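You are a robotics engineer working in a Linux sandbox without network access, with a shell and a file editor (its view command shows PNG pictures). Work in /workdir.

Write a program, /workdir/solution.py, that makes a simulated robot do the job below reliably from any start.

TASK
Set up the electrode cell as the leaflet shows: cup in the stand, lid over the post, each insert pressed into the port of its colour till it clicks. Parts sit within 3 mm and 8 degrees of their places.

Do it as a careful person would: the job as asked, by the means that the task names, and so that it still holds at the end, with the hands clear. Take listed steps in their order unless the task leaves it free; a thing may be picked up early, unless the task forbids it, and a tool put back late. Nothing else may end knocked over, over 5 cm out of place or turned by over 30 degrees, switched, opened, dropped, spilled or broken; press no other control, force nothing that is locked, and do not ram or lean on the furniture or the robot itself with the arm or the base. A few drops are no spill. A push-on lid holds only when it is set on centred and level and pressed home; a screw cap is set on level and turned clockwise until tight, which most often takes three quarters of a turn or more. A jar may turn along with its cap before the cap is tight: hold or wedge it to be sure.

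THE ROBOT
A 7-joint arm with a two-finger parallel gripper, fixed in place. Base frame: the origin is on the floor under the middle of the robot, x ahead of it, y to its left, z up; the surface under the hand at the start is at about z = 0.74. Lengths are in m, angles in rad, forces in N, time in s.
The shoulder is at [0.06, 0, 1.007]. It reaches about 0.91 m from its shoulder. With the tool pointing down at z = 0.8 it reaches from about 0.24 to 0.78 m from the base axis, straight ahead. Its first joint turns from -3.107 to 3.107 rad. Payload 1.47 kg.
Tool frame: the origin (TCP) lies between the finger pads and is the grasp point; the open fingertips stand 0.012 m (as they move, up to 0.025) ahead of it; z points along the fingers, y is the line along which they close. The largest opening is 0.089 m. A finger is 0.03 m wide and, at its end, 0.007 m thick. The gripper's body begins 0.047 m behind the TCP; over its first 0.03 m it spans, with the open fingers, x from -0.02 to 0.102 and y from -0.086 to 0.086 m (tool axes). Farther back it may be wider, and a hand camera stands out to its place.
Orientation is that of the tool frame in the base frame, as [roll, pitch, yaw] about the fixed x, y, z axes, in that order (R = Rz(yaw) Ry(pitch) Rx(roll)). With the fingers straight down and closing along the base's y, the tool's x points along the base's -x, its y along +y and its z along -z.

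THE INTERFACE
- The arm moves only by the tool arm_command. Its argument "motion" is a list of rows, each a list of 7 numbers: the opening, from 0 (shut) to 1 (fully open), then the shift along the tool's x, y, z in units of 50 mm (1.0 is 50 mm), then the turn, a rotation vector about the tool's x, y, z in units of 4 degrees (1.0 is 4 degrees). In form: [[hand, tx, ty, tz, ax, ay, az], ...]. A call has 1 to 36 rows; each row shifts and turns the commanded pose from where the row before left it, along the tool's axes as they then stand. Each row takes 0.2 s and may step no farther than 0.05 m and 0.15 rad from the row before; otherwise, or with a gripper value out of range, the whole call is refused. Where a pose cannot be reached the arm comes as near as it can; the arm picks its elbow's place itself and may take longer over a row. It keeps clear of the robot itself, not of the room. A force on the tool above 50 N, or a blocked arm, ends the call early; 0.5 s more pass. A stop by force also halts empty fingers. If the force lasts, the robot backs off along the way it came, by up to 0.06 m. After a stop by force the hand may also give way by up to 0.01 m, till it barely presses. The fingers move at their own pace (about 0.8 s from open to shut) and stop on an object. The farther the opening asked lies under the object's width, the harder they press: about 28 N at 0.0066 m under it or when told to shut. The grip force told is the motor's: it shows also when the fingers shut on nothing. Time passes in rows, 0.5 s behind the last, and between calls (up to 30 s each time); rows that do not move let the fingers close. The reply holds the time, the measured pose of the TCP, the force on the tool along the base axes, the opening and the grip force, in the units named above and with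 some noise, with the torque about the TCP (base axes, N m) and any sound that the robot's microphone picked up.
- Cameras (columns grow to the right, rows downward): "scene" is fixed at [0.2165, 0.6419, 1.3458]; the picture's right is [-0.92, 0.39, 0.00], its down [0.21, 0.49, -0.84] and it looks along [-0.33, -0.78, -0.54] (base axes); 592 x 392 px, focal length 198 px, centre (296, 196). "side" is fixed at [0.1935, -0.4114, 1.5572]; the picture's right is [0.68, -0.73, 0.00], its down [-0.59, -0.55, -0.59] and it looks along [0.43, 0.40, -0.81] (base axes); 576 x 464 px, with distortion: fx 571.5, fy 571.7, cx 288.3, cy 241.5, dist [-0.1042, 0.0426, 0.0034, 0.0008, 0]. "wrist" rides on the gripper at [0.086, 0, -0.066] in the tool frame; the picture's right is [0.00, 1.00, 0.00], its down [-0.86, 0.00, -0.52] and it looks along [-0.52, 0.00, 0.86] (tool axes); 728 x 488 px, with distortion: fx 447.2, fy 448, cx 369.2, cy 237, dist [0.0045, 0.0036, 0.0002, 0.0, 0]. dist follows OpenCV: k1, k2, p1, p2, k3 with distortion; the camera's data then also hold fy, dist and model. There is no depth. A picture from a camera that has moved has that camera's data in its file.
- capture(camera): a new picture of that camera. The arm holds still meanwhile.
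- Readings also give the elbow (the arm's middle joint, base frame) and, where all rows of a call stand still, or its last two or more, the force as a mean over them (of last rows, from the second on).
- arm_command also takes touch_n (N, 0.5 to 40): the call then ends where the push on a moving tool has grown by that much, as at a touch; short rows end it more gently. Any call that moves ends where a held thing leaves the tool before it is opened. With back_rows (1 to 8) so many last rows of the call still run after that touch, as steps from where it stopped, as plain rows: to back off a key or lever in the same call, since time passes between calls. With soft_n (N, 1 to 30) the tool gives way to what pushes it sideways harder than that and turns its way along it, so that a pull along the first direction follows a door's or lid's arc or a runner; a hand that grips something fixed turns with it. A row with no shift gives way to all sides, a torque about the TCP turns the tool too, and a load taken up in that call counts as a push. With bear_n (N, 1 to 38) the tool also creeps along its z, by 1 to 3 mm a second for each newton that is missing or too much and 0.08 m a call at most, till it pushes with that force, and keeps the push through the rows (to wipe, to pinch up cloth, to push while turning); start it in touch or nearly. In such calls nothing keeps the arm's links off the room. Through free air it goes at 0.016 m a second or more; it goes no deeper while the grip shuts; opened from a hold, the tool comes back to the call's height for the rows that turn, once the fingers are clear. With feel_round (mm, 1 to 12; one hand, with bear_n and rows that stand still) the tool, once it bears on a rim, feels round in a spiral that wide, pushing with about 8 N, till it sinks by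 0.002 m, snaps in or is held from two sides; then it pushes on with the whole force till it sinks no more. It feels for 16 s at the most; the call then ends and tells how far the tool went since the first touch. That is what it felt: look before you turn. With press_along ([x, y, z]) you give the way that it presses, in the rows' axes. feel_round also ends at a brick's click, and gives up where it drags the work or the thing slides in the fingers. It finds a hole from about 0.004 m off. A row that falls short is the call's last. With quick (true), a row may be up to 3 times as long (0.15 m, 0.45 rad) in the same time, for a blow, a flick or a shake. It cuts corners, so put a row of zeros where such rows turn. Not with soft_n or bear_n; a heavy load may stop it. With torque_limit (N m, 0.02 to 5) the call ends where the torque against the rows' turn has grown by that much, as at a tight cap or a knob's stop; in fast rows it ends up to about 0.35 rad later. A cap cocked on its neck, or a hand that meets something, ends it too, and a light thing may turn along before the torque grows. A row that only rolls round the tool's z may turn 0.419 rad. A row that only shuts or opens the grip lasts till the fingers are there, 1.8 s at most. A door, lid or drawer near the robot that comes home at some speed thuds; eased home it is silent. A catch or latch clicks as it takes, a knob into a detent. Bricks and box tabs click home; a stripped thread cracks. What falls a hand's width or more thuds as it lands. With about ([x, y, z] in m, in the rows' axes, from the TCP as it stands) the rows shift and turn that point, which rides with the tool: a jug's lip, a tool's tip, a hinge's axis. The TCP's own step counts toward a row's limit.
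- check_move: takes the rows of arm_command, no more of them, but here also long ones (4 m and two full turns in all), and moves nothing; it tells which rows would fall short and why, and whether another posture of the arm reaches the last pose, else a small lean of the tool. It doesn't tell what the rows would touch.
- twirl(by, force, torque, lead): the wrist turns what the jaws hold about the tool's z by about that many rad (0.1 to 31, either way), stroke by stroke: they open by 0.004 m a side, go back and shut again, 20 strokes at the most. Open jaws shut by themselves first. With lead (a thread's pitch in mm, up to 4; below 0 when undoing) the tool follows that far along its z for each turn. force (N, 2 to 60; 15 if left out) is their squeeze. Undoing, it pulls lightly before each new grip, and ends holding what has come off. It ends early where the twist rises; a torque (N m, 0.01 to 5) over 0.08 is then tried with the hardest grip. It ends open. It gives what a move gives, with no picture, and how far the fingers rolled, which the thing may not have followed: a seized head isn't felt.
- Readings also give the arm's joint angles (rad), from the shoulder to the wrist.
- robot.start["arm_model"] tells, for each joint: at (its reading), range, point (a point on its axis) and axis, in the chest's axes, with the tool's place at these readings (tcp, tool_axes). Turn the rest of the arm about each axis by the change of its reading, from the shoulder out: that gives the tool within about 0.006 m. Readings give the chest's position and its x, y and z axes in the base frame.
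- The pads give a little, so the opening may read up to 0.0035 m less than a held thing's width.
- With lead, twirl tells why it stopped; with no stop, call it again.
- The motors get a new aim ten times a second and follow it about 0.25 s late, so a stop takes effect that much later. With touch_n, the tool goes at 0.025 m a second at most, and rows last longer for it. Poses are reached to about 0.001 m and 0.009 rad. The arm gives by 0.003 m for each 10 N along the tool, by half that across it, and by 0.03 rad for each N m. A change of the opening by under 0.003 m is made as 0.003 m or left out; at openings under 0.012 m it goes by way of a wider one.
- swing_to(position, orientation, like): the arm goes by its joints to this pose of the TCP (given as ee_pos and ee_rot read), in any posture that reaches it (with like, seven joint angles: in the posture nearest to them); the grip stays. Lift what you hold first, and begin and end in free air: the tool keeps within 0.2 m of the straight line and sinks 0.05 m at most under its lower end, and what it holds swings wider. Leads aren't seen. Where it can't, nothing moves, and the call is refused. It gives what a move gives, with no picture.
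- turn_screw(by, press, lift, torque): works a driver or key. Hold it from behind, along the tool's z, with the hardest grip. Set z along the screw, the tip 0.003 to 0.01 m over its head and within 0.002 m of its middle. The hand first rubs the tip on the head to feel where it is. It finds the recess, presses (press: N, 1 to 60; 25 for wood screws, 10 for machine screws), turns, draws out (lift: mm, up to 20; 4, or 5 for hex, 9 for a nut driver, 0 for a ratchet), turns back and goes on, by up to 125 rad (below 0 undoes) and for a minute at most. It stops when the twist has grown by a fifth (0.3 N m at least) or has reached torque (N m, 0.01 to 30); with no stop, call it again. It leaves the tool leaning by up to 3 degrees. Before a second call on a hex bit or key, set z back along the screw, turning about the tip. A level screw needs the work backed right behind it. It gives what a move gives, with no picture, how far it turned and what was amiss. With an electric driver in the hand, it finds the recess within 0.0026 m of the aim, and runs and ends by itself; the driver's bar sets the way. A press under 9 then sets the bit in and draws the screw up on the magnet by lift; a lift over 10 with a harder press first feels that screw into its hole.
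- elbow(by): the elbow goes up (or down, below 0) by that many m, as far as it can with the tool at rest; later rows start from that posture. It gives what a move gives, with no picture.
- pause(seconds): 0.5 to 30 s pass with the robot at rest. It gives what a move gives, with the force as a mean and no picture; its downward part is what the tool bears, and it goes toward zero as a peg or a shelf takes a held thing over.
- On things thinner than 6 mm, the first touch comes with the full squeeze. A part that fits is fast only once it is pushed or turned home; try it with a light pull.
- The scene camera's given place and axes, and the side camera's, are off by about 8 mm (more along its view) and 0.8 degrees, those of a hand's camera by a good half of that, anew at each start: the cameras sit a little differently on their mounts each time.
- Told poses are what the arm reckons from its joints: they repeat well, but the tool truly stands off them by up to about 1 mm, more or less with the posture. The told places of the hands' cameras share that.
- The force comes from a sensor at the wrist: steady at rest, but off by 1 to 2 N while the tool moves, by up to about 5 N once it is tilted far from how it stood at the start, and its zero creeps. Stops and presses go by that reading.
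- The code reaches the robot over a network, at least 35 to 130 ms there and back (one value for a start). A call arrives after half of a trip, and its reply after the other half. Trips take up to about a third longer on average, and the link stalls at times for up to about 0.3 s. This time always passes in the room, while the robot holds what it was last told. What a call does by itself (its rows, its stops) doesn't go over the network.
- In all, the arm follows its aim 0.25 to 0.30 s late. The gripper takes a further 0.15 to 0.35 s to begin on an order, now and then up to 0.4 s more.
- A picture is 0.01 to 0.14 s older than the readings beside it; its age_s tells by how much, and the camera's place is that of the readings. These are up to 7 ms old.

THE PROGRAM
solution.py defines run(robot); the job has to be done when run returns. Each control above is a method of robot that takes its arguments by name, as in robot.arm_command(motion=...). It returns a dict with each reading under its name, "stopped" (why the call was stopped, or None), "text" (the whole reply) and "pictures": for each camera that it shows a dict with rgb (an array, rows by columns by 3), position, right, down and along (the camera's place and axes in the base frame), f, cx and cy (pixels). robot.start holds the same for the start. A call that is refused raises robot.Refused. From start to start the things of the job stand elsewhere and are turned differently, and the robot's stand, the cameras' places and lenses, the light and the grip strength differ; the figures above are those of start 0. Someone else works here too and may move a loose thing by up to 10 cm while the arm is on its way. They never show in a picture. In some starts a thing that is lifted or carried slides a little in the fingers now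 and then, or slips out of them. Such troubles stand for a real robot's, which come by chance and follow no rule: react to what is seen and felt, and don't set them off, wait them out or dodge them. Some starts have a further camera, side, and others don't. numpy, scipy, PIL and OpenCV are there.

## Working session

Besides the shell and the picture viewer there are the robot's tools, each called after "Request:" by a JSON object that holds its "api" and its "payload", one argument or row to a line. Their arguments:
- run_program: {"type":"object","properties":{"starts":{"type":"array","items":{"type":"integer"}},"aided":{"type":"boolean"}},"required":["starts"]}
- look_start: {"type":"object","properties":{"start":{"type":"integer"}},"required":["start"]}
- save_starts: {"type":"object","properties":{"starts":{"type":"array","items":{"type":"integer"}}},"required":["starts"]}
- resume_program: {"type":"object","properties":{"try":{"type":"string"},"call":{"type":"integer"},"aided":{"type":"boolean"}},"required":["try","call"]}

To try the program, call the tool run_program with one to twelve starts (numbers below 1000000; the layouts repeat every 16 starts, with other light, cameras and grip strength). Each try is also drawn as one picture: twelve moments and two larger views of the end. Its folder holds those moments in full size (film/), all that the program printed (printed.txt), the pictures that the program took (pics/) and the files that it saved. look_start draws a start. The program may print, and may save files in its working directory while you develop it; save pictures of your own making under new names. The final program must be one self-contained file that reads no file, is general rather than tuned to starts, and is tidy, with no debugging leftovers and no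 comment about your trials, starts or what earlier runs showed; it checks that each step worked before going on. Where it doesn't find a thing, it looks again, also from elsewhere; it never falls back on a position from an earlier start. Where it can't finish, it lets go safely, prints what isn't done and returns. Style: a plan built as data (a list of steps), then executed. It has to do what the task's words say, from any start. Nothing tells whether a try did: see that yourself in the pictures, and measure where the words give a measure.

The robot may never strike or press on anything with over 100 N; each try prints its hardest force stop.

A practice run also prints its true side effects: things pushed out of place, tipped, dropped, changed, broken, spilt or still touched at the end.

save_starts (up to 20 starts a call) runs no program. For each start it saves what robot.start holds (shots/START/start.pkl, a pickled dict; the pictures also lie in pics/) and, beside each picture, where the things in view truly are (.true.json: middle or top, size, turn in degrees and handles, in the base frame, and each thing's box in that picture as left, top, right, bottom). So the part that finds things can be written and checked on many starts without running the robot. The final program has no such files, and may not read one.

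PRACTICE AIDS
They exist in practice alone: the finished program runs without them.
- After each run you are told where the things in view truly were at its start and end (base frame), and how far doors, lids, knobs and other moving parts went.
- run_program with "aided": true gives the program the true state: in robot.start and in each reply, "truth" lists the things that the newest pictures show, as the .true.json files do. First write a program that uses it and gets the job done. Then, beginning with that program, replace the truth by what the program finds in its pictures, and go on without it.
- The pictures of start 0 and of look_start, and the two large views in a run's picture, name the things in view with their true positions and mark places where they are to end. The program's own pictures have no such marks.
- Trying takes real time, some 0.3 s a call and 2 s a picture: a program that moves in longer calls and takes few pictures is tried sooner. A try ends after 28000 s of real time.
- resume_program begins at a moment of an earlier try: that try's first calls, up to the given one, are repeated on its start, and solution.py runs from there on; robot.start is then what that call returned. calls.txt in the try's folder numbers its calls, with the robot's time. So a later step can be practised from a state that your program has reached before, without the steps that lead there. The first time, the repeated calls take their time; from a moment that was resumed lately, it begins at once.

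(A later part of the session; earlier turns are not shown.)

```bash
cd /workdir; cat src/3_arm.py; cat src/9_dev.py; cat dev/x_drop.py; cat /tmp/v4.py; cat dev/t_cup.py
```

```text
# ---------------------------------------------------------------- the arm

FULL_OPENING = 0.0888
UPPER_ARM, FOREARM, FOREARM_SKEW = 0.2977, 0.3512, 0.2225
WRIST_BACK, WRIST_ASIDE = 0.247, 0.076
Posture = namedtuple("Posture", "spare roll bend")


def hand_axes(yaw, lean=0.0):
    """Fingers down, the camera's side toward yaw, the fingertips leaning that way by lean."""
    return turn(yaw * UP) @ turn(-lean * Y) @ np.diag([1.0, -1.0, -1.0])


def hand_boxes(opening):
    """The whole hand as boxes in the tool frame: fingers, their links, body, camera and wrist."""
    inner, back = opening / 2, fingertip(opening) - 0.05
    links = [((-0.02, 0.02), span, (-0.05, back)) for span in ((-inner - 0.042, -inner), (inner, inner + 0.042))]
    body, camera = ((-0.04, 0.04), (-0.086, 0.086), (-0.2, -0.047)), ((0, 0.104), (-0.045, 0.045), (-0.2, -0.047))
    wrist = ((-0.05, 0.05), (-0.05, 0.05), (-0.33, -0.12))
    return np.array(finger_boxes(opening) + links + [body, camera, wrist])


def clearance(tool, boxes, points):
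    """The least distance from the hand to any of these points."""
    if not len(points):
        return 1.0
    local = carry(inverse(tool), points)[:, None]
    outside = np.maximum(boxes[:, :, 0] - local, local - boxes[:, :, 1])
    return float((np.linalg.norm(np.maximum(outside, 0), axis=2) + np.minimum(outside.max(2), 0)).min())


def lowest(tool, boxes):
    """The height of the hand's lowest corner."""
    return float(tool[2, 3] + (boxes * tool[2, :3, None]).min(2).sum(1).min())


class Arm:
    """Moves the tool to poses in the base frame and keeps the latest readings."""

    def __init__(self, robot):
        self.robot, self.reading = robot, robot.start
        self.shoulder = np.add(robot.start["chest position"], robot.start["arm_model"]["point"][0])
        self.aim, self.hand, self.clicks = self.tool, 1.0, 0
        self.mount = Mount(robot.start["pictures"]["wrist"], self.tool)

    @property
    def tool(self):
        return pose(self.reading["ee_pos"], Rotation.from_euler("xyz", self.reading["ee_rot"]).as_matrix())

    @property
    def opening(self):
        return self.reading["grip_width"]

    @property
    def force(self):
        return np.array(self.reading.get("mean force", self.reading["force"]), float)

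    def look(self):
        return View(self.robot.capture(camera="wrist")["pictures"]["wrist"], self.mount, self.tool, self.opening)

    def bearing(self, point):
        return float(np.arctan2(*(point - self.shoulder)[1::-1]))

    def posture(self, tool):
        """With the elbow up: how much farther the arm could stretch, the last joint's angle, and
        the least angle between hand and forearm while the hand leans over from straight down."""
        along = tool[:3, 2]
        flange = tool[:3, 3] - WRIST_BACK * along - self.shoulder
        forearm, usual = flange, turn_onto(-UP, along) @ spoke(self.bearing(tool[:3, 3]))
        for _ in range(2):
            aside = unit(forearm - (forearm @ along) * along)
            aside *= np.copysign(1, aside @ usual)
            wrist = flange - WRIST_ASIDE * aside
            span = np.linalg.norm(wrist)
            cosine = (span ** 2 + FOREARM ** 2 - UPPER_ARM ** 2) / (2 * span * FOREARM)
            dip = np.arccos(np.clip(cosine, -1, 1)) + FOREARM_SKEW
            forearm = turn(dip * unit(np.cross(UP, wrist))) @ wrist
        roll = np.arctan2(np.cross(aside, tool[:3, 0]) @ along, aside @ tool[:3, 0])
        bend = np.arccos((unit(np.linspace(-UP, along, 6)) @ unit(forearm)).max())
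        return Posture(UPPER_ARM + FOREARM - span, roll, bend)

    def strain(self, tool):
        """0 for an easy pose, rising toward the limits of stretch, roll and bend, 1 or more beyond them."""
        spare, roll, bend = self.posture(tool)
        return max((0.03 - spare) / 0.024, (abs(roll) - 2.3) / 0.5, (0.35 - bend) / 0.2, 0.0)

    def within_reach(self, tool, pivot):
        """The pose, tipped about the pivot as little as the arm's reach and the wrist's bend ask."""
        axis = spoke(self.bearing(pivot) - np.pi / 2)
        for tip in sorted(np.arange(-12, 18) * 0.04, key=abs):
            option = turned_about(tool, pivot, tip * axis)
            spare, _, bend = self.posture(option)
            if spare > 0.015 and bend > 0.3:
                return option
        return tool

    def viewpoint(self, point, yaw, lean, range_):
        """The tool pose that shows the point in mid-picture; yaw is counted from straight outward."""
        axes = hand_axes(self.bearing(point) + yaw, lean)
        focus = carry(self.mount.seat, np.array([0, -0.08, 1]) * range_)
        return self.within_reach(pose(point - axes @ focus, axes), point)

    def raise_elbow(self):
        with suppress(self.robot.Refused):
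            self.reading = self.robot.elbow(by=0.2)
        self.aim = self.tool

    def is_wound(self):
        return abs(self.reading["joint angles"][0] - self.bearing(self.tool[:3, 3])) > 1.5

    def unwind(self):
        """Goes by the joints to the usual posture, high over the bench: elbow up, wrist bent down."""
        with suppress(self.robot.Refused):
            self.reading = self.robot.swing_to(position=[0.45, 0.0, 1.15], orientation=[np.pi, 0.0, 0.0],
                                               like=[0.0, 0.0, 0.0, 1.8, 0.0, 1.3, 0.0])
        self.aim = self.tool

    def rows_to(self, target, step):
        """Rows along the straight line, turning the way round that the last joint allows."""
        start = self.aim
        roll_now = self.reading["joint angles"][6]
        roll_then = np.clip(self.posture(target).roll + wrap(roll_now - self.posture(start).roll) / 2, -np.pi, np.pi)
        wanted = roll_then - roll_now + self.bearing(start[:3, 3]) - self.bearing(target[:3, 3])
        swing = turn_vector(turn_onto(start[:3, 2], target[:3, 2]))
        roll = wanted + wrap(heading(inverse(pose(rotation=turn(swing)) @ start) @ target) - wanted)
        shift = target[:3, 3] - start[:3, 3]
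        count = max(1, int(np.ceil(max(np.linalg.norm(shift) / step, np.hypot(roll, np.linalg.norm(swing)) / 0.13))))
        axes = [turn(swing * i / count) @ start[:3, :3] @ turn(roll * UP * i / count) for i in range(count + 1)]
        return [[self.hand, *(shift @ a / count / 0.05), *(turn_vector(a.T @ b) / np.radians(4))]
                for a, b in zip(axes, axes[1:])]

    def still(self, count):
        return [[self.hand, 0, 0, 0, 0, 0, 0]] * count

    def send(self, rows, **options):
        """Runs the rows; tells why they were stopped, if they were."""
        for first in range(0, len(rows), 36):
            motion = [[float(v) for v in row] for row in rows[first:first + 36]]
            try:
                self.reading = self.robot.arm_command(motion=motion, **options)
            except self.robot.Refused as refusal:
                raise Trouble(f"a move was refused: {refusal}") from refusal
            self.clicks += any(sound in str(self.reading.get("heard")) for sound in ("snap", "click"))
            if self.reading["stopped"] or "out of reach" in self.reading["text"]:
                self.aim = self.tool
                return self.reading["stopped"] or "out of reach"
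        return None

    def move(self, target, step=0.04, **options):
        """Moves in a straight line; tells why it did not arrive, if it did not."""
        stop = self.send(self.rows_to(target, step) + self.still(2), **options)
        if stop is None:
            self.aim = target
        return stop

    def go(self, target, step=0.04):
        """Moves through free air and corrects what is left; it is trouble not to arrive."""
        for _ in range(3):
            stop = self.move(target, step) if self.aim is not target else None
            if stop and "reach" not in stop:
                raise Trouble(f"the hand was stopped on its way: {stop}")
            if distance(self.tool, target) < 0.0015 and angle_between(self.tool, target) < 0.012:
                self.aim = halfway(target, self.tool)
                return
            self.aim = self.tool
        if distance(self.tool, target) > 0.004 or angle_between(self.tool, target) > 0.03:
            raise OutOfReach("the hand did not get to its place")

    def feel_to(self, target, force, step=0.004):
        """Moves slowly; tells whether it met something on the way."""
        start = self.aim
        stop = self.move(target, step, touch_n=force)
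        if stop and "as was asked" not in stop:
            raise (OutOfReach if "reach" in stop else Trouble)(f"the hand was stopped on its way: {stop}")
        if stop and angle_between(start, target) < 0.002:
            way = unit(target[:3, 3] - start[:3, 3])
            self.aim = shifted(start, way * ((self.tool[:3, 3] - start[:3, 3]) @ way))
        return stop is not None

    def press(self, rest, force, depth):
        """Pushes straight down in small steps, without side load, till a click, that force or that depth."""
        start, clicks = self.tool, self.clicks
        for _ in range(40):
            load, drift = self.force - rest, self.tool[:3, 3] - start[:3, 3]
            if self.clicks > clicks or load[2] > force or -drift[2] > depth:
                return
            aside = (0.0002 * load - 0.4 * drift) * (1, 1, 0)
            if self.move(shifted(self.aim, aside - 0.001 * UP)):
                return

    def grip(self, opening):
        self.hand = float(np.clip(opening / FULL_OPENING, 0, 1))
        self.send(self.still(3))


# ---- dev only
import pickle as _pickle
_LOG = []
_N = [0]
_OUT = []
def _fmt(a):
    if isinstance(a, Sighting):
        f = a.frame
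        return f"[{f[0,3]*1000:.1f} {f[1,3]*1000:.1f} {f[2,3]*1000:.1f}] h{np.degrees(heading(f)):.1f} z[{f[0,2]:.3f} {f[1,2]:.3f}] s{a.support:.2f}/{a.count}"
    if isinstance(a, np.ndarray) and a.shape == (4, 4): return _fmt(Sighting(a, 0, 0))[:-8]
    if isinstance(a, (np.ndarray, tuple)): return "(" + " ".join(f"{x:.2f}" if abs(x) > .05 else f"{x:.3f}" for x in a) + ")"
    if isinstance(a, float): return f"{a:.3f}"
    return str(a)
def _change(a, b):
    c = inverse(a) @ b
    return 1000 * c[:3, 3], np.degrees(turn_vector(c[:3, :3]))
def note(*a): _OUT.append(f"#{_N[0]} " + " ".join(_fmt(x) for x in a))
_print = print
def print(*a):
    _OUT.append(f"#{_N[0]} >>> " + " ".join(map(str, a)))
    if not str(a[0]).startswith("done"): _print(f"#{_N[0]}", *a)
_KNOWN = ('stopped', 'text', 't', 'ee_pos', 'ee_rot', 'force', 'torque', 'grip_width', 'finger_force', 'joint angles', 'elbow', "joints allow a turn about the tool's z of", 'chest position', 'chest axes', 'truth', 'pictures', 'stops so far', 'mean force', 'taken')
class _Spy:
    def __init__(s, robot): s._r = robot; s.start = robot.start; s.Refused = robot.Refused; s.last = robot.start; s.mount = None
    def __getattr__(s, name):
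        f = getattr(s._r, name)
        def call(**kw):
            r = _drop(s, f, name, kw) or f(**kw); _N[0] += 1
            _LOG.append((name, kw, {k: v for k, v in r.items() if k != 'pictures'}))
            if name == 'capture':
                d = dict(r["pictures"][kw['camera']]); d.update(ee_pos=s.last['ee_pos'], ee_rot=s.last['ee_rot'], grip_width=s.last['grip_width'], seat=_JOB[0].arm.mount.seat, truth=r.get('truth'),
                    job={k: copy.deepcopy(v) for k, v in vars(_JOB[0]).items() if k != 'arm' and isinstance(v, (dict, list, set, str, np.ndarray, type(None)))})
                d['rgb'] = cv2.imencode('.png', d['rgb'])[1]
                _pickle.dump(d, open(f"v{_N[0]:03d}.pkl", "wb"))
            elif 'ee_pos' in r:
                s.last = r
                extra = {k: str(v)[:70] for k, v in r.items() if k not in _KNOWN}
                _OUT.append(f"  .{_N[0]} t{r['t']} {name[:5]} {len(kw.get('motion', []))} {[f'{k}={v}' for k, v in kw.items() if k != 'motion'] or ''} p{r['ee_pos']} F{r.get('mean force', r['force'])} w{r['grip_width']} g{r['finger_force']} j7 {r['joint angles'][6]} {extra or ''}")
            return r
        return call
_JOB = []
_RNG = np.random.default_rng()
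_DROPS = {}   # part -> metres of carrying after which the fingers open
_GONE = [0.0]
def _drop(s, f, name, kw):
    job = _JOB[0] if _JOB else None
    if name != 'arm_command' or job is None or job.held not in _DROPS: _GONE[0] = 0.0 if name == 'arm_command' else _GONE[0]; return None
    rows = kw['motion']
    for i, row in enumerate(rows):
        _GONE[0] += 0.05 * np.linalg.norm(row[1:4])
        if _GONE[0] > _DROPS[job.held]:
            del _DROPS[job.held]; w = (job.arm.opening + 0.008) / 0.0888
            f(motion=rows[:max(i, 1)] + [[w] + r[1:] for r in rows[max(i, 1):i + 3]] + [[w, 0, 0, 0, 0, 0, 0]] * 2)
            r = dict(f(motion=[[0, 0, 0, 0, 0, 0, 0]] * 3)); r['stopped'] = 'practice drop'; _N[0] += 1
            note("DROP", job.held, r['ee_pos']); return r
_init = Job.__init__
def _init2(self, robot): _JOB.append(self); _init(self, robot)
Job.__init__ = _init2
_run = run
def run(robot):
    try: globals().get('_dev_run', _run)(_Spy(robot))
    finally:
        _pickle.dump(_LOG, open("log.pkl", "wb")); open("notes.txt", "w").write("\n".join(_OUT) + "\n")

def _plan_drops():
    kind = _RNG.choice(_KINDS)
    for name in kind.split('+'):
        _DROPS[name] = _RNG.uniform(*{'cup': (.08, .3), 'lid': (.13, .3)}.get(name, (.1, .22) if name != 'black' else (.1, .3)))
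    note("PLANNED", dict(_DROPS))
    last = kind.split('+')[-1]
    del PLAN[max(i for i, s in enumerate(PLAN) if s.arguments == (last,)) + 1:]
def _dev_run(robot): _plan_drops(); _run(robot)
def cup_side_outline(eye):
    rim, base = circle(-0.001 * UP, CUP_RADIUS, DARKER, 40), circle(-CUP_HEIGHT * UP, CUP_WALL, DARKER, 40)
    return np.vstack([rim[facing(rim, eye) * eye[2] < 0], base[facing(base, eye) * (eye[2] + CUP_HEIGHT) > 0], cup_flanks(eye)])
def cands(view,floor):
    frame, out = pose(CUP_HEIGHT / 2 * X, lying("cup")[:3, :3]), []
    grey=view.image.mean(2)
    for spot in match_sides(view, floor + CUP_RADIUS, frame, cup_flanks(-X), 6):
        size=int(0.003*view.scale_at(spot[:3,3]))*2+3
        ridge=cv2.dilate(cv2.morphologyEx(grey,cv2.MORPH_TOPHAT,np.ones((size,size),np.uint8)),np.ones((3,3),np.uint8))
        for along, end in itertools.product(np.arange(-2, 3) * 0.007, (0, np.pi)):
            guess = spot @ pose(along * X) @ spun(end) @ frame
            s=fit([view], cup_side_outline, guess, LYING, (7, 4, 2), slack=1.5)
            if s.count<70: continue
            px=view.project(carry(s.frame,(CUP_RADIUS+CUP_BORE)/2*spoke(np.arange(60)*np.pi/30)-.001*UP))
            out.append((s,float(np.mean(cv2.remap(ridge,px[None].astype(np.float32),None,cv2.INTER_LINEAR)>8))))
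    return out
from ov import *
import lib
exec(open(sys.argv[1]).read(),vars(lib))
RUNS=[('016_start80',47,16),('016_start82',48,30),('016_start88',48,14),('016_start88',160,14),('016_start95',59,14),('015_start79',68,14),('016_start86',48,14),('016_start81',52,6),('012_start32',47,6),('012_start33',50,8),('012_start38',48,4),('012_start44',50,5),('011_start32',48,8)]
RUNS=RUNS[int(sys.argv[2])::2]
for run,n0,k in RUNS:
    fs=[f for f in sorted(glob.glob(f'/workdir/runs/{run}/v*.pkl')) if int(f[-7:-4])>=n0][:k]
    out=[]
    for f in fs:
        v,job,truth=load(run,int(f[-7:-4]))
        if job['held']: continue
        t=[x for x in truth if 'cup' in x['name']]
        c=np.array(t[0]['centre']) if t else None
        vis=c is not None and 80<t[0].get('tilt',0)<100 and v.sees(v.project(c+np.array([[.04,0,0],[-.04,0,0],[0,.04,0],[0,-.04,0]]))).all()
        S=lib.cands(v,.743)
        d=lambda s: 1 if c is None else np.linalg.norm((carry(s[0].frame,-.035*UP)-c)[:2])
        key=lambda s: s[0].support+s[1]
        tb=max([s for s in S if d(s)<.012],key=key,default=None); fb=max([s for s in S if d(s)>=.012],key=key,default=None)
        o=f[-7:-4]+('c' if v.tool[2,3]<.9 else '')+':'
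        if tb: o+=f"{tb[0].support*100:.0f}/{tb[1]*100:.0f}h{np.degrees(np.arctan2(tb[0].frame[1,2],tb[0].frame[0,2])):.0f}"
        elif vis: o+='MISS'
        if fb and key(fb)>1.15: o+=f" F{fb[0].support*100:.0f}/{fb[1]*100:.0f}"+('n' if d(fb)<.04 else '')
        if o[-1]!=':': out.append(o)
    print(run[-7:],' | '.join(out))
```

```bash
cd /workdir; sed -n 1,380p src/4_job.py
```

```text
# ---------------------------------------------------------------- how each part is handled
# body: convex sets of points; rest_z: the height of its origin where it is kept; width: as
# the jaws read it; opening: the jaws round it; top, floor: the fingers take it between these
# heights, as deep as one of depths; twists: the ways the jaws may face, None for any; lift:
# what draws it clear; hovers: the heights over its seat from which the aim is checked.

Part = namedtuple("Part", "body rest_z width opening top floor depths twists lift hovers",
                  defaults=[None] * 8)
ALL_ROUND = np.arange(24) * np.pi / 12
LEANS = (0, 0.15, 0.3, 0.45, 0.6, -0.15, -0.3)
PRESS_OPENING, PRESS_FORCE = 0.006, 44


def plate_points():
    side = np.linspace(-PLATE_HALF, PLATE_HALF, 12)
    return box(side, side + PLATE_SHIFT, (0,))


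def insert_part(insert):
    body = [rod(HEAD_RADIUS, 0, insert.head), rod(0.002, insert.head, insert.head + insert.pin),
            rod(insert.stem_radius, -insert.stem, 0)]
    return Part(body, BENCH_Z + RACK_HEIGHT, 0.013, 0.021, insert.head, 0.002, (0.020, 0.016, 0.012, 0.009),
                None, insert.stem + 0.015, (insert.stem + 0.008,))


PARTS = {
    "stand": Part([plate_points(), rod(RING_OUTER, 0, RING_HEIGHT), rod(POST_RADIUS, 0, POST_HEIGHT, POST_OFFSET * Y)],
                  BENCH_Z + PLATE_HEIGHT),
    "cup": Part([rod(CUP_RADIUS, -CUP_HEIGHT, 0)], BENCH_Z + BOARD_HEIGHT + CUP_HEIGHT,
                0.055, 0.072, 0, -0.045, (0.024,), None, 0.04, (0.11, 0.033)),
    "lid": Part([np.vstack([rod(LID_RADIUS, -LID_HEIGHT, 0), rod(TAB_RADIUS, -LID_FLANGE, 0, POST_OFFSET * Y)])],
                BENCH_Z + BOARD_HEIGHT + LID_HEIGHT, 0.058, 0.072, 0, -0.0165, (0.015, 0.012, 0.010, 0.008),
                [side + off for side in (np.pi / 2, -np.pi / 2) for off in (0, 0.2, -0.2, 0.38, -0.38)],
                0.04, (0.035,)),
    **{colour: insert_part(insert) for colour, insert in INSERTS.items()},
}

# A fallen part is first carried to a free spot, then taken again there and turned with the hand.
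# middle, end: where along it the fingertips go for the one and the other; lean: of the hand before
# the turn; gap: from the fingertips to the floor; swing: the turn after which it is let go.
Rescue = namedtuple("Rescue", "middle end lean gap opening swing")
RESCUES = {
    "cup": Rescue(-0.035, -0.025, -0.35, 0.013, 0.08, np.pi / 2),
    "lid": Rescue(0, -0.011, -0.45, 0.001, 0.076, 1.85),
    **{colour: Rescue(part.head / 2, part.head + 0.003, 0, 0.001, 0.03, None) for colour, part in INSERTS.items()},
}


def grips_of(part):
    """Each way to hold a part, as the tool's pose in the part's frame, with a cost."""
    fingers, grips = np.array(finger_boxes(part.width)), []
    for twist, lean, depth in itertools.product(part.twists or (0,), LEANS, part.depths):
        axes = hand_axes(twist, lean)
        behind = fingertip(part.width) - depth / 2 * np.cos(lean)
        grip = pose((part.top - depth / 2) * UP - behind * axes[:, 2], axes)
        if lowest(grip, fingers) >= part.floor:
            askew = abs(np.cos(twist)) if part.twists else 0
            grips.append((grip, 2 * abs(lean) + askew + 0.35 * (part.depths[0] / depth - 1) ** 2))
    return grips


def grip_on_fallen(name, along, axes):
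    """The tool's pose in a fallen part's frame, fingertips that far along it and just over the floor."""
    width = PARTS[name].width
    tool = pose(along * X - (fingertip(width) - 0.005) * axes[:, 2], axes)
    return inverse(lying(name)) @ shifted(tool, (RESCUES[name].gap - lowest(tool, np.array(finger_boxes(width)))) * UP)


def presses_of(insert):
    """Each way to set the fingertips on an insert's head, astride its pin; leaning, they use a corner."""
    presses = []
    for lean in (0, 0.15, 0.3, 0.45):
        axes = hand_axes(0, lean)
        touch = np.array([-0.013 * (lean > 0), 0, fingertip(PRESS_OPENING)])
        presses.append((pose(insert.head * UP - axes @ touch, axes), 3 * lean))
    return presses


def facings(name, frame, grip):
    """The tool poses of a grip on a part in this pose: all round it, if it is round."""
    return [frame @ spun(spin) @ grip for spin in ((0,) if PARTS[name].twists else ALL_ROUND)]


def hides(points, target, eye):
    """Whether any of these points, well above the target, lies by the line of sight to it."""
    offsets = points[points[:, 2] > target[2] + 0.012] - target
    return bool((np.linalg.norm(np.cross(offsets, unit(eye - target)), axis=1) < 0.007).any())


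def penalty(share):
    """The cost of using up this share of a margin."""
    return max(share, 0) ** 2 + 20 * max(share - 1, 0)


def cheapest(options, near):
    """The tool pose of least cost, with some liking for one that is turned as near is."""
    def total(option):
        angle = angle_between(option[0], near)
        return option[1] + 0.05 * angle + min(angle, 0.1)

    return min(options, key=total)[0]


def is_sideways(tool):
    return tool[2, 2] > -0.7


# ---------------------------------------------------------------- what is known of the parts

# Places on the bench to look at when a part is missing: x, y and the camera's yaw.
LOOKOUTS = [(0.62, 0.33, 0), (0.66, 0.07, 0), (0.65, -0.19, 0), (0.70, -0.32, 0.9), (0.72, 0.0, 1.2), (0.68, 0.3, -1.2),
            (0.52, 0.48, -0.9), (0.38, 0.3, -1.2), (0.42, 0.05, 0), (0.4, -0.2, 1.2), (0.48, -0.42, 0)]
# The yaws and leans from which a part's last place is looked at.
SIDES = [(0, 0.45), (1.3, -0.1), (2.5, -0.1), (-1.3, -0.1), (-2.5, -0.1)]
ABOVE_ALL = BENCH_Z + 0.2


class Bench:
    """Keeps track of the parts by the wrist camera, and moves the hand among them."""

    def __init__(self, robot):
        self.arm = Arm(robot)
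        self.where, self.fell, self.seated = {}, {}, []
        self.rack, self.refuted, self.blocked = np.zeros((0, 3)), [], []
        self.held = self.grasp = self.hold = None
        self.felt = False

    def body(self, name):
        frame = self.arm.tool @ self.hold if name == self.held else self.where[name]
        return [carry(frame, points) for points in PARTS[name].body]

    def outline(self, name):
        if name == "stand":
            return partial(stand_outline, empty="cup" not in self.seated)
        if name == "lid":
            return partial(lid_outline, filled=self.seated)
        return cup_outline if name == "cup" else partial(head_outline, name)

    def seat(self, name):
        """The pose in which a part belongs."""
        if name in INSERTS:
            return self.where["lid"] @ port(name)
        stand = self.where["stand"]
        if name == "cup":
            return pose(carry(stand, CUP_HEIGHT * UP))
        place = np.array([*self.where["cup"][:2, 3], stand[2, 3] + CUP_HEIGHT + LID_FLANGE])
        post = carry(stand, POST_OFFSET * Y) - place
        return shifted(spun(np.arctan2(-post[0], post[1])), place)

    def riders(self, name):
        """The seated parts that stand on this one."""
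        if name == "stand":
            return self.seated
        return self.seated[self.seated.index(name) + 1:] if name in self.seated and name not in INSERTS else []

    # ---- seeing

    def unhidden(self, name, view):
        """The view without the pixels in which a held or seated part stands before this one."""
        bodies = [points for rider in self.riders(name) if rider != "cup" for points in self.body(rider)[:2]]
        return view.behind(bodies + (self.body(self.held) if self.held else []))

    def track(self, name, view):
        """Fits a part near where it was last seen."""
        if name not in self.where:
            return None
        outline, slack = self.outline(name), 0.9
        spread = {"stand": UPRIGHT, "cup": ROUND, "lid": FREE}.get(name, STANDING)
        if has_fallen(self.where[name]):
            outline, spread, slack = partial(fallen_outline, name), FREE if name == "lid" else LYING, 1.8
        sightings = [fit([view], outline, self.where[name], spread, reaches, slack=slack)
                     for reaches in ((3, 2, 2), (9, 5, 3, 2))]
        note("track", name, *sightings)
        return best_of(sightings, 0.55, {"stand": 60, "lid": 100}.get(name, 35))

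    def search(self, name, view):
        """Looks for a part anywhere in the picture; one that has been lost may be at its seat or lie fallen."""
        finder = {"stand": partial(find_stand, outline=self.outline("stand")), "cup": find_cup,
                  "lid": find_lid}.get(name) or partial(find_standing, colour=name)
        chances = [(finder, PARTS[name].rest_z)]
        if name in self.fell and name != "stand":
            chances.append((finder, self.seat(name)[2, 3]))
            if name in INSERTS:
                chances += [(partial(find_lying, colour=name), z) for z in (BENCH_Z + 0.002, *(z for _, z in chances))]
            else:
                chances.append((find_lying_cup if name == "cup" else find_upturned_lid, BENCH_Z + 0.003))
        elif name in INSERTS and "lid" in self.where:
            view = view.behind(self.body("lid"))
        for find, z in chances:
            seen = find(view, z)
            if seen and not any(other == name and distance(seen.frame, frame) < 0.015 for other, frame in self.refuted):
                return seen
        return None

    def sight(self, name, view):
        """Looks for a part in one picture and notes where it is; tells whether it was there."""
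        seen = self.track(name, self.unhidden(name, view))
        if name in self.seated:
            if not seen and self.sight("stand", view):
                seen = self.track(name, self.unhidden(name, view))
        elif not seen or seen.support < 0.8:
            found = self.search(name, self.unhidden(name, view))
            seen = best_of(filter(None, [seen, found]), 0.65, 0) or found
            note("search", name, seen)
        if not seen:
            return False
        for rider in self.riders(name) if name != "cup" else []:
            self.where[rider] = seen.frame @ inverse(self.where[name]) @ self.where[rider]
        self.where[name] = seen.frame
        return True

    def look_at(self, x, y, yaw, lean=0.45):
        """A picture of this place on the bench, from high above all things."""
        arm = self.arm
        if arm.is_wound() and self.bottom(arm.tool)[2] > ABOVE_ALL - 0.02:
            arm.unwind()
        with suppress(OutOfReach):
            self.travel(self.raised(arm.viewpoint(np.array([x, y, BENCH_Z]), yaw, lean, 0.42), ABOVE_ALL))
        if not self.held and arm.opening < 0.06:
            arm.grip(FULL_OPENING)
        return arm.look()

    def locate(self, name):
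        """Finds a part round its last place, else anywhere on the bench. Gives the view."""
        place = self.where.get(name, self.fell.get(name))
        last = [] if place is None else [(*place[:2, 3], *angles) for angles in SIDES]
        for lookout in last + LOOKOUTS:
            view = self.look_at(*lookout)
            if self.sight(name, view):
                return view
        self.refuted.clear()
        if name in self.where:
            self.fell[name] = place
        raise Trouble(f"the {name} was not found")

    def measure_hold(self, view):
        """Sees how the held part sits in the fingers: as it was grasped, unless it has plainly slid or swung."""
        name, tool = self.held, self.arm.tool
        if not self.still_holding():
            raise Trouble(f"the {name} has left the fingers")
        if name in INSERTS:
            place = (tool @ self.hold)[:3, 3]
            view = view.behind([self.body(other)[0] for other in self.riders("lid")
                                if (self.where[other][:3, 3] - place) @ tool[:3, 0] > 0])
        outline = partial(insert_outline, name) if name in INSERTS else self.outline(name)
        firm, loose = {"cup": (ROUND, ROUND), "lid": (FREE, FREE)}.get(name, (HELD, SLID))
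        grasped = tool @ self.grasp
        seen = fit([view], outline, grasped, firm, (4, 2, 2), slack=1.6)
        slid = [shifted(grasped, -fall * UP) for fall in ([0] if self.felt else np.arange(-0.006, 0.018, 0.0015))]
        swung = [turned_about(guess, carry(tool, 0.015 * UP), pitch * tool[:3, 1])
                 for guess in slid[::4] for pitch in np.arange(-0.5, 0.51, 0.05)]
        for lead, guesses, spread, reaches in ((0.1, slid, firm, (3, 2, 2)),
                                               (0.12 if self.felt else 0.28, swung, loose, (7, 4, 2))):
            if seen.support < min(1 - lead, 0.85):
                other = max((fit([view], outline, guess, spread, reaches, slack=1.6) for guess in guesses),
                            key=lambda s: s.support)
                note("slid?", seen, other)
                if other.support > max(seen.support + lead, 0.65):
                    seen, self.grasp = other, inverse(tool) @ other.frame
        note("hold", name, "moved", *_change(tool @ self.hold, seen.frame), seen._replace(frame=inverse(tool) @ seen.frame))
        if seen.support > 0.55:
            self.hold = inverse(tool) @ seen.frame

    def still_holding(self):
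        if self.held and self.arm.opening < PARTS[self.held].width - 0.005:
            self.lose(self.held)
        return self.held is not None

    def lose(self, name):
        self.fell[name], self.held = self.arm.tool, None
        del self.where[name]

    # ---- moving

    def obstacles(self, without=None):
        points = [points for name in self.where if name not in (without, self.held) for points in self.body(name)]
        return np.vstack(points + [self.rack])

    def bottom(self, tool):
        """The lowest point of the hand and what it holds, at this pose."""
        points = [box(*ranges) for ranges in hand_boxes(self.arm.opening)]
        if self.held:
            points += [carry(self.hold, part) for part in PARTS[self.held].body]
        points = carry(tool, np.vstack(points))
        return points[np.argmin(points[:, 2])]

    def raised(self, tool, z):
        """The pose lifted till nothing hangs below z, and tipped if the reach asks it."""
        for _ in range(2):
            rise = z - self.bottom(tool)[2]
            if rise < 0.001:
                break
            tool = shifted(tool, rise * UP)
            tool = self.arm.within_reach(tool, self.bottom(tool))
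        return tool

    def safe_height(self, start, target):
        """How high the hand and its load have to pass between these poses."""
        way, points = (target - start)[:2, 3], self.obstacles()
        if is_sideways(start) or is_sideways(target):
            return points[:, 2].max() + 0.05
        offsets = points[:, :2] - start[:2, 3]
        apart = np.linalg.norm(offsets - np.outer(np.clip(offsets @ way / (way @ way + 1e-9), 0, 1), way), axis=1)
        tops = points[:, 2] + np.where(apart < 0.09, 0.018, np.where(apart < 0.14, -0.02, -1))
        return tops.max(initial=BENCH_Z + 0.06)

    def travel(self, target, height=0.0):
        """Goes up, over whatever is near the way, and feels its way down to the target."""
        arm, start, step = self.arm, self.arm.aim, 0.025 if self.held else 0.04
        if np.linalg.norm((target - start)[:2, 3]) > 0.01 or angle_between(start, target) > 0.1:
            height = max(height, self.safe_height(start, target))
            over = self.raised(start, height)
            if over is not start:
                arm.go(over, step)
            arm.go(self.raised(target, height), step)
        above = arm.aim
        if above[2, 3] - target[2, 3] > 0.004 and arm.feel_to(target, 8, 0.005):
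            self.blocked.append(target)
            arm.go(above, step)
            raise Trouble("something is in the hand's way")
        arm.go(target, step)

    # ---- choosing poses: each ways_to... gives tool poses with their costs

    def rated(self, tools, opening, lift, without, watched=None):
        """Rates tool poses by the arm's strain, the room round the hand and the view of a watched point."""
        boxes, points = hand_boxes(opening), self.obstacles(without)
        near = np.linalg.norm(points[:, :2] - tools[0][:2, 3], axis=1) < (0.35 if is_sideways(tools[0]) else 0.16)
        points = points[near]

        def cost(tool):
            strain = max(self.arm.strain(tool), self.arm.strain(shifted(tool, lift * UP)))
            gap = min(clearance(tool, boxes, points), lowest(tool, boxes[6:]) - BENCH_Z)
            tried = sum(np.exp(-(angle_between(tool, other) / 0.5) ** 2) for other in self.blocked
                        if np.linalg.norm((tool - other)[:2, 3]) < 0.04)
            hidden = watched is not None and hides(points, watched, (tool @ self.arm.mount.seat)[:3, 3] + lift * UP)
            from_behind, sunk = max(-tool[0, 2] - 0.3, 0), max(BENCH_Z - lowest(tool, boxes), 0)
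            return (penalty(strain) + penalty((0.006 - gap) / 0.0045) + 0.3 * penalty(1 - gap / 0.025) + 4 * tried
                    + 0.8 * hidden + 10 * from_behind + 1000 * sunk)

        return [(tool, cost(tool)) for tool in tools]

    def ways_to_place(self, name, grip=None):
        part, seat = PARTS[name], self.seat(name)
        tools = facings(name, seat, inverse(self.hold) if grip is None else grip)
        return self.rated(tools, part.opening, part.hovers[-1], name, seat[:3, 3] if name in INSERTS else None)

    def ways_to_pick(self, name):
        """Grips are rated both where the part is and where it has to go."""
        part, frame, options = PARTS[name], self.where[name], []
        if has_fallen(frame):
            return self.ways_to_rescue(name)
        grips = grips_of(part)
        if name == "lid" and abs(frame[2, 0]) > 0.3:
            grips += [(turned_about(grip, -0.006 * UP, np.copysign(tip, frame[2, 0]) * Y), cost + tip)
                      for grip, cost in grips for tip in (0.15, 0.3)]
        for grip, cost in sorted(grips, key=lambda option: option[1]):
            if options and cost > min(total for _, total in options) + 0.2:
                break
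            cost += min(there for _, there in self.ways_to_place(name, grip))
            options += [(tool, cost + here)
                        for tool, here in self.rated(facings(name, frame, grip), part.opening, max(part.lift, 0.05), name)]
        return options

    def ways_to_rescue(self, name):
        rescue, frame = RESCUES[name], self.where[name]
        if self.at_work_spot(name):
            return [(frame @ grip_on_fallen(name, rescue.end, hand_axes(0, rescue.lean)), 0)]
        tips = [0 * X, *(size * way for size in (0.15, 0.3) for way in spoke(np.arange(8) * np.pi / 4))]
        choices = list(itertools.product(tips, (0, np.pi)))
        tools = [frame @ grip_on_fallen(name, rescue.middle, turn(tip) @ hand_axes(twist)) for tip, twist in choices]
        return [(tool, cost + 3 * np.linalg.norm(tip))
                for (tool, cost), (tip, _) in zip(self.rated(tools, rescue.opening, 0.05, name), choices)]

    def ways_to_press(self, colour):
        return [(tool, cost + here) for press, cost in presses_of(INSERTS[colour])
                for tool, here in self.rated(facings(colour, self.seat(colour), press), PRESS_OPENING, 0.035, colour)]
```

```bash
cd /workdir; sed -n 380,710p src/4_job.py
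```

```text
    def work_spot(self, name):
        """A free place on the bench before the row of parts; its x points to the robot's right."""
        x = min(self.where["stand"][0, 3] - 0.22, self.obstacles(name)[:, 0].min() - 0.11)
        place = np.array([max(x, 0.33), np.interp(x, (0.33, 0.46), (0.33, 0.15)), BENCH_Z])
        return shifted(spun(self.arm.bearing(place) - np.pi / 2), place)

    def at_work_spot(self, name):
        off = inverse(self.work_spot(name)) @ self.where[name] @ inverse(lying(name))
        return np.linalg.norm(off[:2, 3]) < 0.07 and abs(off[2, 3]) < 0.006 and angle_between(off, np.eye(4)) < 0.5

    def approach(self, names, ways, back, known=False):
        """Brings the hand to back() short of the best of ways(), till a last look confirms that pose.

        What the hand hides from there is looked at from above instead; known tells that this was done.
        """
        arm, name = self.arm, names[0]
        goal = cheapest(ways(), arm.aim)
        for _ in range(8):
            fallen = has_fallen(self.where[name])
            self.travel(shifted(goal, back()), ABOVE_ALL * fallen)
            view = arm.look()
            if self.held:
                self.measure_hold(view)
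            if not self.sight(name, view) and not known:
                view, known = self.locate(name), True
            for other in names[1:]:
                self.sight(other, view)
            goal = cheapest(ways(), goal)
            hover = shifted(goal, back())
            note("approach", names, 1000 * (hover - arm.tool)[:3, 3], np.degrees(angle_between(hover, arm.tool)), goal, arm.posture(goal), min(c for _, c in ways()))
            if distance(hover, arm.tool) < 0.003 + 0.003 * fallen and angle_between(hover, arm.tool) < 0.03 + 0.05 * fallen:
                arm.move(hover)
                return goal
        raise Trouble(f"the {name} is seen in ever other places")


# ---------------------------------------------------------------- the job

# Views of the lid for calibration: yaw, lean, range and how far beside the lid the camera aims.
CALIBRATION_VIEWS = [(0, 0.3, 0.3, 0.13), (1.3, 0.65, 0.23, 0), (2.2, -0.2, 0.24, 0), (0, 0.6, 0.23, 0),
                     (0, 0.05, 0.22, 0), (-2.2, -0.2, 0.24, 0), (-1.3, 0.65, 0.23, 0), (0, 0.3, 0.3, -0.13)]
# Where a part is tried in turn when it does not go in: ahead of its seat and aside, as the jaws face.
TRIED_OFFSETS = [0 * X, 0 * X, *(0.0025 * spoke(np.radians([0, 180, 60, 240, 120, 300]))), 0.005 * X, -0.005 * X]


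class Job(Bench):
    """The actions on the parts."""

    def __init__(self, robot):
        super().__init__(robot)
        self.clicked = []

    # ---- handling

    def pick(self, name):
        arm, part = self.arm, PARTS[name]
        if name not in self.where:
            self.locate(name)

        def back():
            return 0.05 * (UP if has_fallen(self.where[name]) else self.where[name][:3, 2])

        def opening():
            return (RESCUES[name] if has_fallen(self.where[name]) else part).opening

        arm.grip(opening())
        goal = self.approach([name], partial(self.ways_to_pick, name), back)
        hover, fallen = shifted(goal, back()), has_fallen(self.where[name])
        if abs(arm.opening - opening()) > 0.003:
            arm.grip(opening())
        if not (self.feel_for_floor(name, goal) if fallen and name != "cup" else not arm.feel_to(goal, 4)):
            self.blocked.append(goal)
            arm.go(hover)
            raise Trouble(f"the hand met something on its way to the {name}")
        arm.grip(0)
        if abs(arm.opening - part.width) > 0.004:
            self.blocked.append(goal)
            self.refuted.append((name, self.where[name]))
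            arm.grip(opening())
            arm.go(hover)
            raise Trouble(f"the fingers did not close on the {name}")
        hold = inverse(arm.tool) @ self.where[name]
        if not part.twists:
            across, along = np.copysign(1, hold[1, 1]) * Y, unit(hold[:3, 2] * (1, 0, 1))
            hold[:3, :3] = np.column_stack([np.cross(across, along), across, along])
        hold[1, 3] = 0
        self.held, self.grasp, self.hold, self.felt = name, hold, hold, False
        arm.go(shifted(arm.aim, (0.04 if fallen else part.lift) * UP), 0.01)
        if not fallen or name in INSERTS and self.at_work_spot(name):
            self.measure_hold(arm.look())

    def feel_for_floor(self, name, goal):
        """Sets the open fingertips on what a fallen part lies on and backs off; tells whether that was near."""
        arm, rescue = self.arm, RESCUES[name]
        closing = fingertip(PARTS[name].width) - fingertip(arm.opening)
        met = arm.feel_to(shifted(goal, -0.015 * UP), 3, 0.003)
        rise = (rescue.gap + closing * -goal[2, 2]) * met
        off = arm.tool[2, 3] + rise - goal[2, 3]
        note("floor", name, met, 1000 * off, arm.force)
        if off > 0.012:
            return False
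        self.where[name] = shifted(self.where[name], off * UP)
        arm.move(shifted(arm.aim, rise * UP))
        return True

    def let_go(self, opening, away):
        """Takes the load off the held part, opens and draws away from it."""
        arm, name = self.arm, self.held
        arm.move(shifted(arm.aim, (arm.tool[2, 3] - arm.aim[2, 3]) * UP))
        in_port = name in INSERTS and name in self.seated
        self.where[name], self.held = self.seat(name) if in_port else arm.tool @ self.hold, None
        arm.grip(opening)
        arm.go(shifted(arm.aim, away), 0.01)

    def set_down(self, frame, opening):
        """Sets the held part on the bench, turned as this frame."""
        goal = frame @ inverse(self.hold)
        goal = shifted(goal, (BENCH_Z - self.bottom(goal)[2]) * UP)
        self.travel(shifted(goal, 0.02 * UP), ABOVE_ALL - 0.06)
        met = self.arm.feel_to(shifted(goal, -0.012 * UP), 3, 0.003)
        note("set down", self.held, met, 1000 * (self.arm.tool - goal)[:3, 3], self.arm.posture(goal))
        self.let_go(opening, -0.06 * goal[:3, 2])

    def fetch(self, name):
        """Takes a part so that it can go into its place; one that has fallen is righted first."""
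        for _ in range(6):
            if self.held != name:
                self.pick(name)
            if not has_fallen(self.where[name]):
                return
            spot, rescue = self.work_spot(name), RESCUES[name]
            if not self.at_work_spot(name):
                self.set_down(spot @ lying(name), rescue.opening)
            elif name in INSERTS:
                return
            else:
                self.set_down(spot @ pose(rotation=turn(-rescue.swing * Y)) @ lying(name), FULL_OPENING)
                self.lose(name)
        raise Trouble(f"the {name} could not be righted")

    def lower(self, goal):
        """Lowers the held part toward its seat; tells whether it came to rest there."""
        arm, rest, clicks = self.arm, self.arm.force, self.arm.clicks
        for _ in range(4):
            met = arm.feel_to(shifted(arm.aim, (goal[2, 3] - 0.015 - arm.aim[2, 3]) * UP), 3.5, 0.003)
            before = arm.tool
            note("lower", 1000 * (arm.tool - goal)[:3, 3], met)
            if met:
                arm.press(rest, 8, 0.003)
            note("lower", 1000 * (arm.tool - goal)[:3, 3], arm.force - rest)
            if not met or arm.clicks > clicks or before[2, 3] - arm.tool[2, 3] < 0.002:
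                break
        return met and arm.tool[2, 3] - goal[2, 3] < (0.008 if self.held in INSERTS else 0.004)

    def take_touch(self):
        """An insert's tip has met the lid beside its port: that tells how far down it sits in the fingers."""
        frame = self.arm.tool @ self.hold
        gap = carry(frame, -INSERTS[self.held].stem * UP)[2] - self.where["lid"][2, 3]
        note("touch", gap * 1000)
        if abs(gap) < 0.012:
            self.grasp = self.hold = inverse(self.arm.tool) @ shifted(frame, -gap * UP)
            self.felt = True

    def place(self, name):
        arm, part, bases = self.arm, PARTS[name], {"cup": ["stand"], "lid": ["stand", "cup"]}.get(name, ["lid"])
        for number, offset in enumerate(TRIED_OFFSETS):
            for height in part.hovers[-1:] if number else part.hovers:
                goal = self.approach(bases, partial(self.ways_to_place, name), lambda: height * UP, number > 0)
            goal = shifted(goal, turn(heading(goal) * UP) @ offset)
            hover, clicks = shifted(goal, height * UP), arm.clicks
            if offset.any():
                arm.move(hover)
            if self.lower(goal):
                self.seated.append(name)
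                self.clicked += [name] * (arm.clicks > clicks)
                return self.let_go(part.opening, 0.05 * UP)
            if name in INSERTS:
                self.take_touch()
            arm.go(hover, 0.01)
        raise Trouble(f"the {name} does not go into its place")

    def in_place(self, name):
        """Looks whether the cup or the lid sits as it should."""
        view = self.arm.look()
        seen = self.sight(name, view if self.sight("stand", view) else self.locate("stand"))
        off = inverse(self.seat(name)) @ self.where[name]
        note("in place", name, seen, *_change(np.eye(4), off))
        square = tilt(off) < 0.13 if name == "cup" else tilt(off) < 0.08 and abs(heading(off)) < 0.1
        return seen and square and np.linalg.norm(off[:3, 3]) < 0.003

    def take_stock(self, views):
        for name in PARTS:
            seen = best_of(filter(None, [self.search(name, view) for view in views]), 0, 0)
            note("stock", name, seen)
            if seen:
                self.where[name] = seen.frame

    def calibrate_camera(self):
        arm, views, lids, told = self.arm, [], [], self.arm.mount.seat
        for yaw, lean, range_, beside in CALIBRATION_VIEWS:
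            point = self.where["lid"][:3, 3]
            self.travel(arm.viewpoint(point + beside * spoke(arm.bearing(point) + np.pi / 2), yaw, lean, range_))
            view = arm.look()
            if self.sight("lid", view):
                views.append(view)
                lids.append(self.where["lid"])
        seen = calibrate(views, lids) if len(views) >= 6 else None
        note("mount", inverse(told) @ arm.mount.seat, seen)
        if not seen or seen.support < 0.6:
            arm.mount.seat = told
            raise Trouble("the views of the lid do not agree")
        return seen.frame

    # ---- the steps

    def get_bearings(self):
        """Finds all parts and, on the lid, how the camera sits on the hand."""
        self.arm.raise_elbow()
        views = [self.look_at(*lookout) for lookout in LOOKOUTS[:3]]
        self.take_stock(views)
        if "lid" not in self.where:
            self.locate("lid")
        lid = self.calibrate_camera()
        self.take_stock(views)
        self.where["lid"] = lid
        for name in PARTS:
            if name not in self.where:
                self.locate(name)
        first, last = self.where["black"][:3, 3], self.where["green"][:3, 3]
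        steps = box(np.linspace(-0.17, 1.17, 20), (-0.1, 0, 0.1), (0,))
        self.rack = first - 0.01 * UP + steps @ np.array([last - first, np.cross(UP, last - first), UP])

    def put(self, name):
        """Puts a part in its place."""
        if name not in self.seated:
            self.fetch(name)
            self.place(name)
        if name not in INSERTS and not self.in_place(name):
            self.seated.remove(name)
            self.lose(name)
            raise Trouble(f"the {name} does not sit as it should")

    def press_home(self, colour):
        """Presses a seated insert with the fingertips till it clicks."""
        arm = self.arm
        self.put(colour)
        if colour in self.clicked:
            return
        arm.grip(PRESS_OPENING)
        goal = self.approach(["lid"], partial(self.ways_to_press, colour), lambda: 0.035 * UP)
        hover, rest, clicks = shifted(goal, 0.035 * UP), arm.force, arm.clicks
        met = arm.feel_to(shifted(goal, -0.005 * UP), 3.5, 0.003)
        note("press", colour, 1000 * (arm.tool - goal)[:3, 3], met)
        if met and arm.tool[2, 3] - goal[2, 3] < 0.008:
            arm.press(rest, PRESS_FORCE, 0.01)
        note("press", colour, 1000 * (arm.tool - goal)[:3, 3], arm.force - rest, arm.clicks - clicks)
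        arm.go(hover, 0.01)
        if not met:
            self.seated.remove(colour)
            self.lose(colour)
        if arm.clicks == clicks:
            raise Trouble(f"the {colour} insert did not click")
        self.clicked.append(colour)

    def withdraw(self):
        """Takes the hand clear and has a last look at the cell."""
        self.arm.grip(FULL_OPENING)
        self.look_at(*self.where["stand"][:2, 3], 0)
        if not self.in_place("lid"):
            raise Trouble("the lid is not seen in its place")

    # ---- after trouble

    def regroup(self, trouble):
        self.still_holding()
        if isinstance(trouble, OutOfReach):
            with suppress(Trouble):
                self.arm.go(self.raised(self.arm.aim, ABOVE_ALL))
            if self.bottom(self.arm.tool)[2] > ABOVE_ALL - 0.02:
                self.arm.unwind()

    def give_up(self):
        """Sets a held part down, where it was taken from or else on the bench, and takes the hand clear."""
        arm, name = self.arm, self.held
        if self.still_holding():
            part, frame = PARTS[name], self.where[name]
            if has_fallen(frame):
                self.set_down(self.work_spot(name) @ lying(name), RESCUES[name].opening)
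            else:
                goal = cheapest(self.rated(facings(name, frame, inverse(self.hold)), part.opening, part.lift, name), arm.aim)
                self.travel(shifted(goal, part.lift * UP))
                arm.feel_to(shifted(goal, -0.015 * UP), 3.5, 0.003)
                self.let_go(part.opening, 0.05 * UP)
        arm.go(self.raised(arm.aim, ABOVE_ALL))


Step = namedtuple("Step", "goal action arguments")
PLAN = [
    Step("parts found and camera calibrated", Job.get_bearings, ()),
    Step("cup in the stand", Job.put, ("cup",)),
    Step("lid over the post", Job.put, ("lid",)),
    *[step for colour in INSERTS for step in (Step(f"{colour} insert in its port", Job.put, (colour,)),
                                              Step(f"{colour} insert clicked home", Job.press_home, (colour,)))],
    Step("hand clear and cell checked", Job.withdraw, ()),
]
TRIES = 8


def run(robot):
    job = Job(robot)
    for number, step in enumerate(PLAN):
        for _ in range(TRIES):
            try:
                step.action(job, *step.arguments)
                print(f"done: {step.goal}")
                break
            except Trouble as trouble:
                print(f"{step.goal}: {trouble}")
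                job.regroup(trouble)
        else:
            print("not done: " + "; ".join(left.goal for left in PLAN[number:]))
            with suppress(Trouble):
                job.give_up()
            return
```

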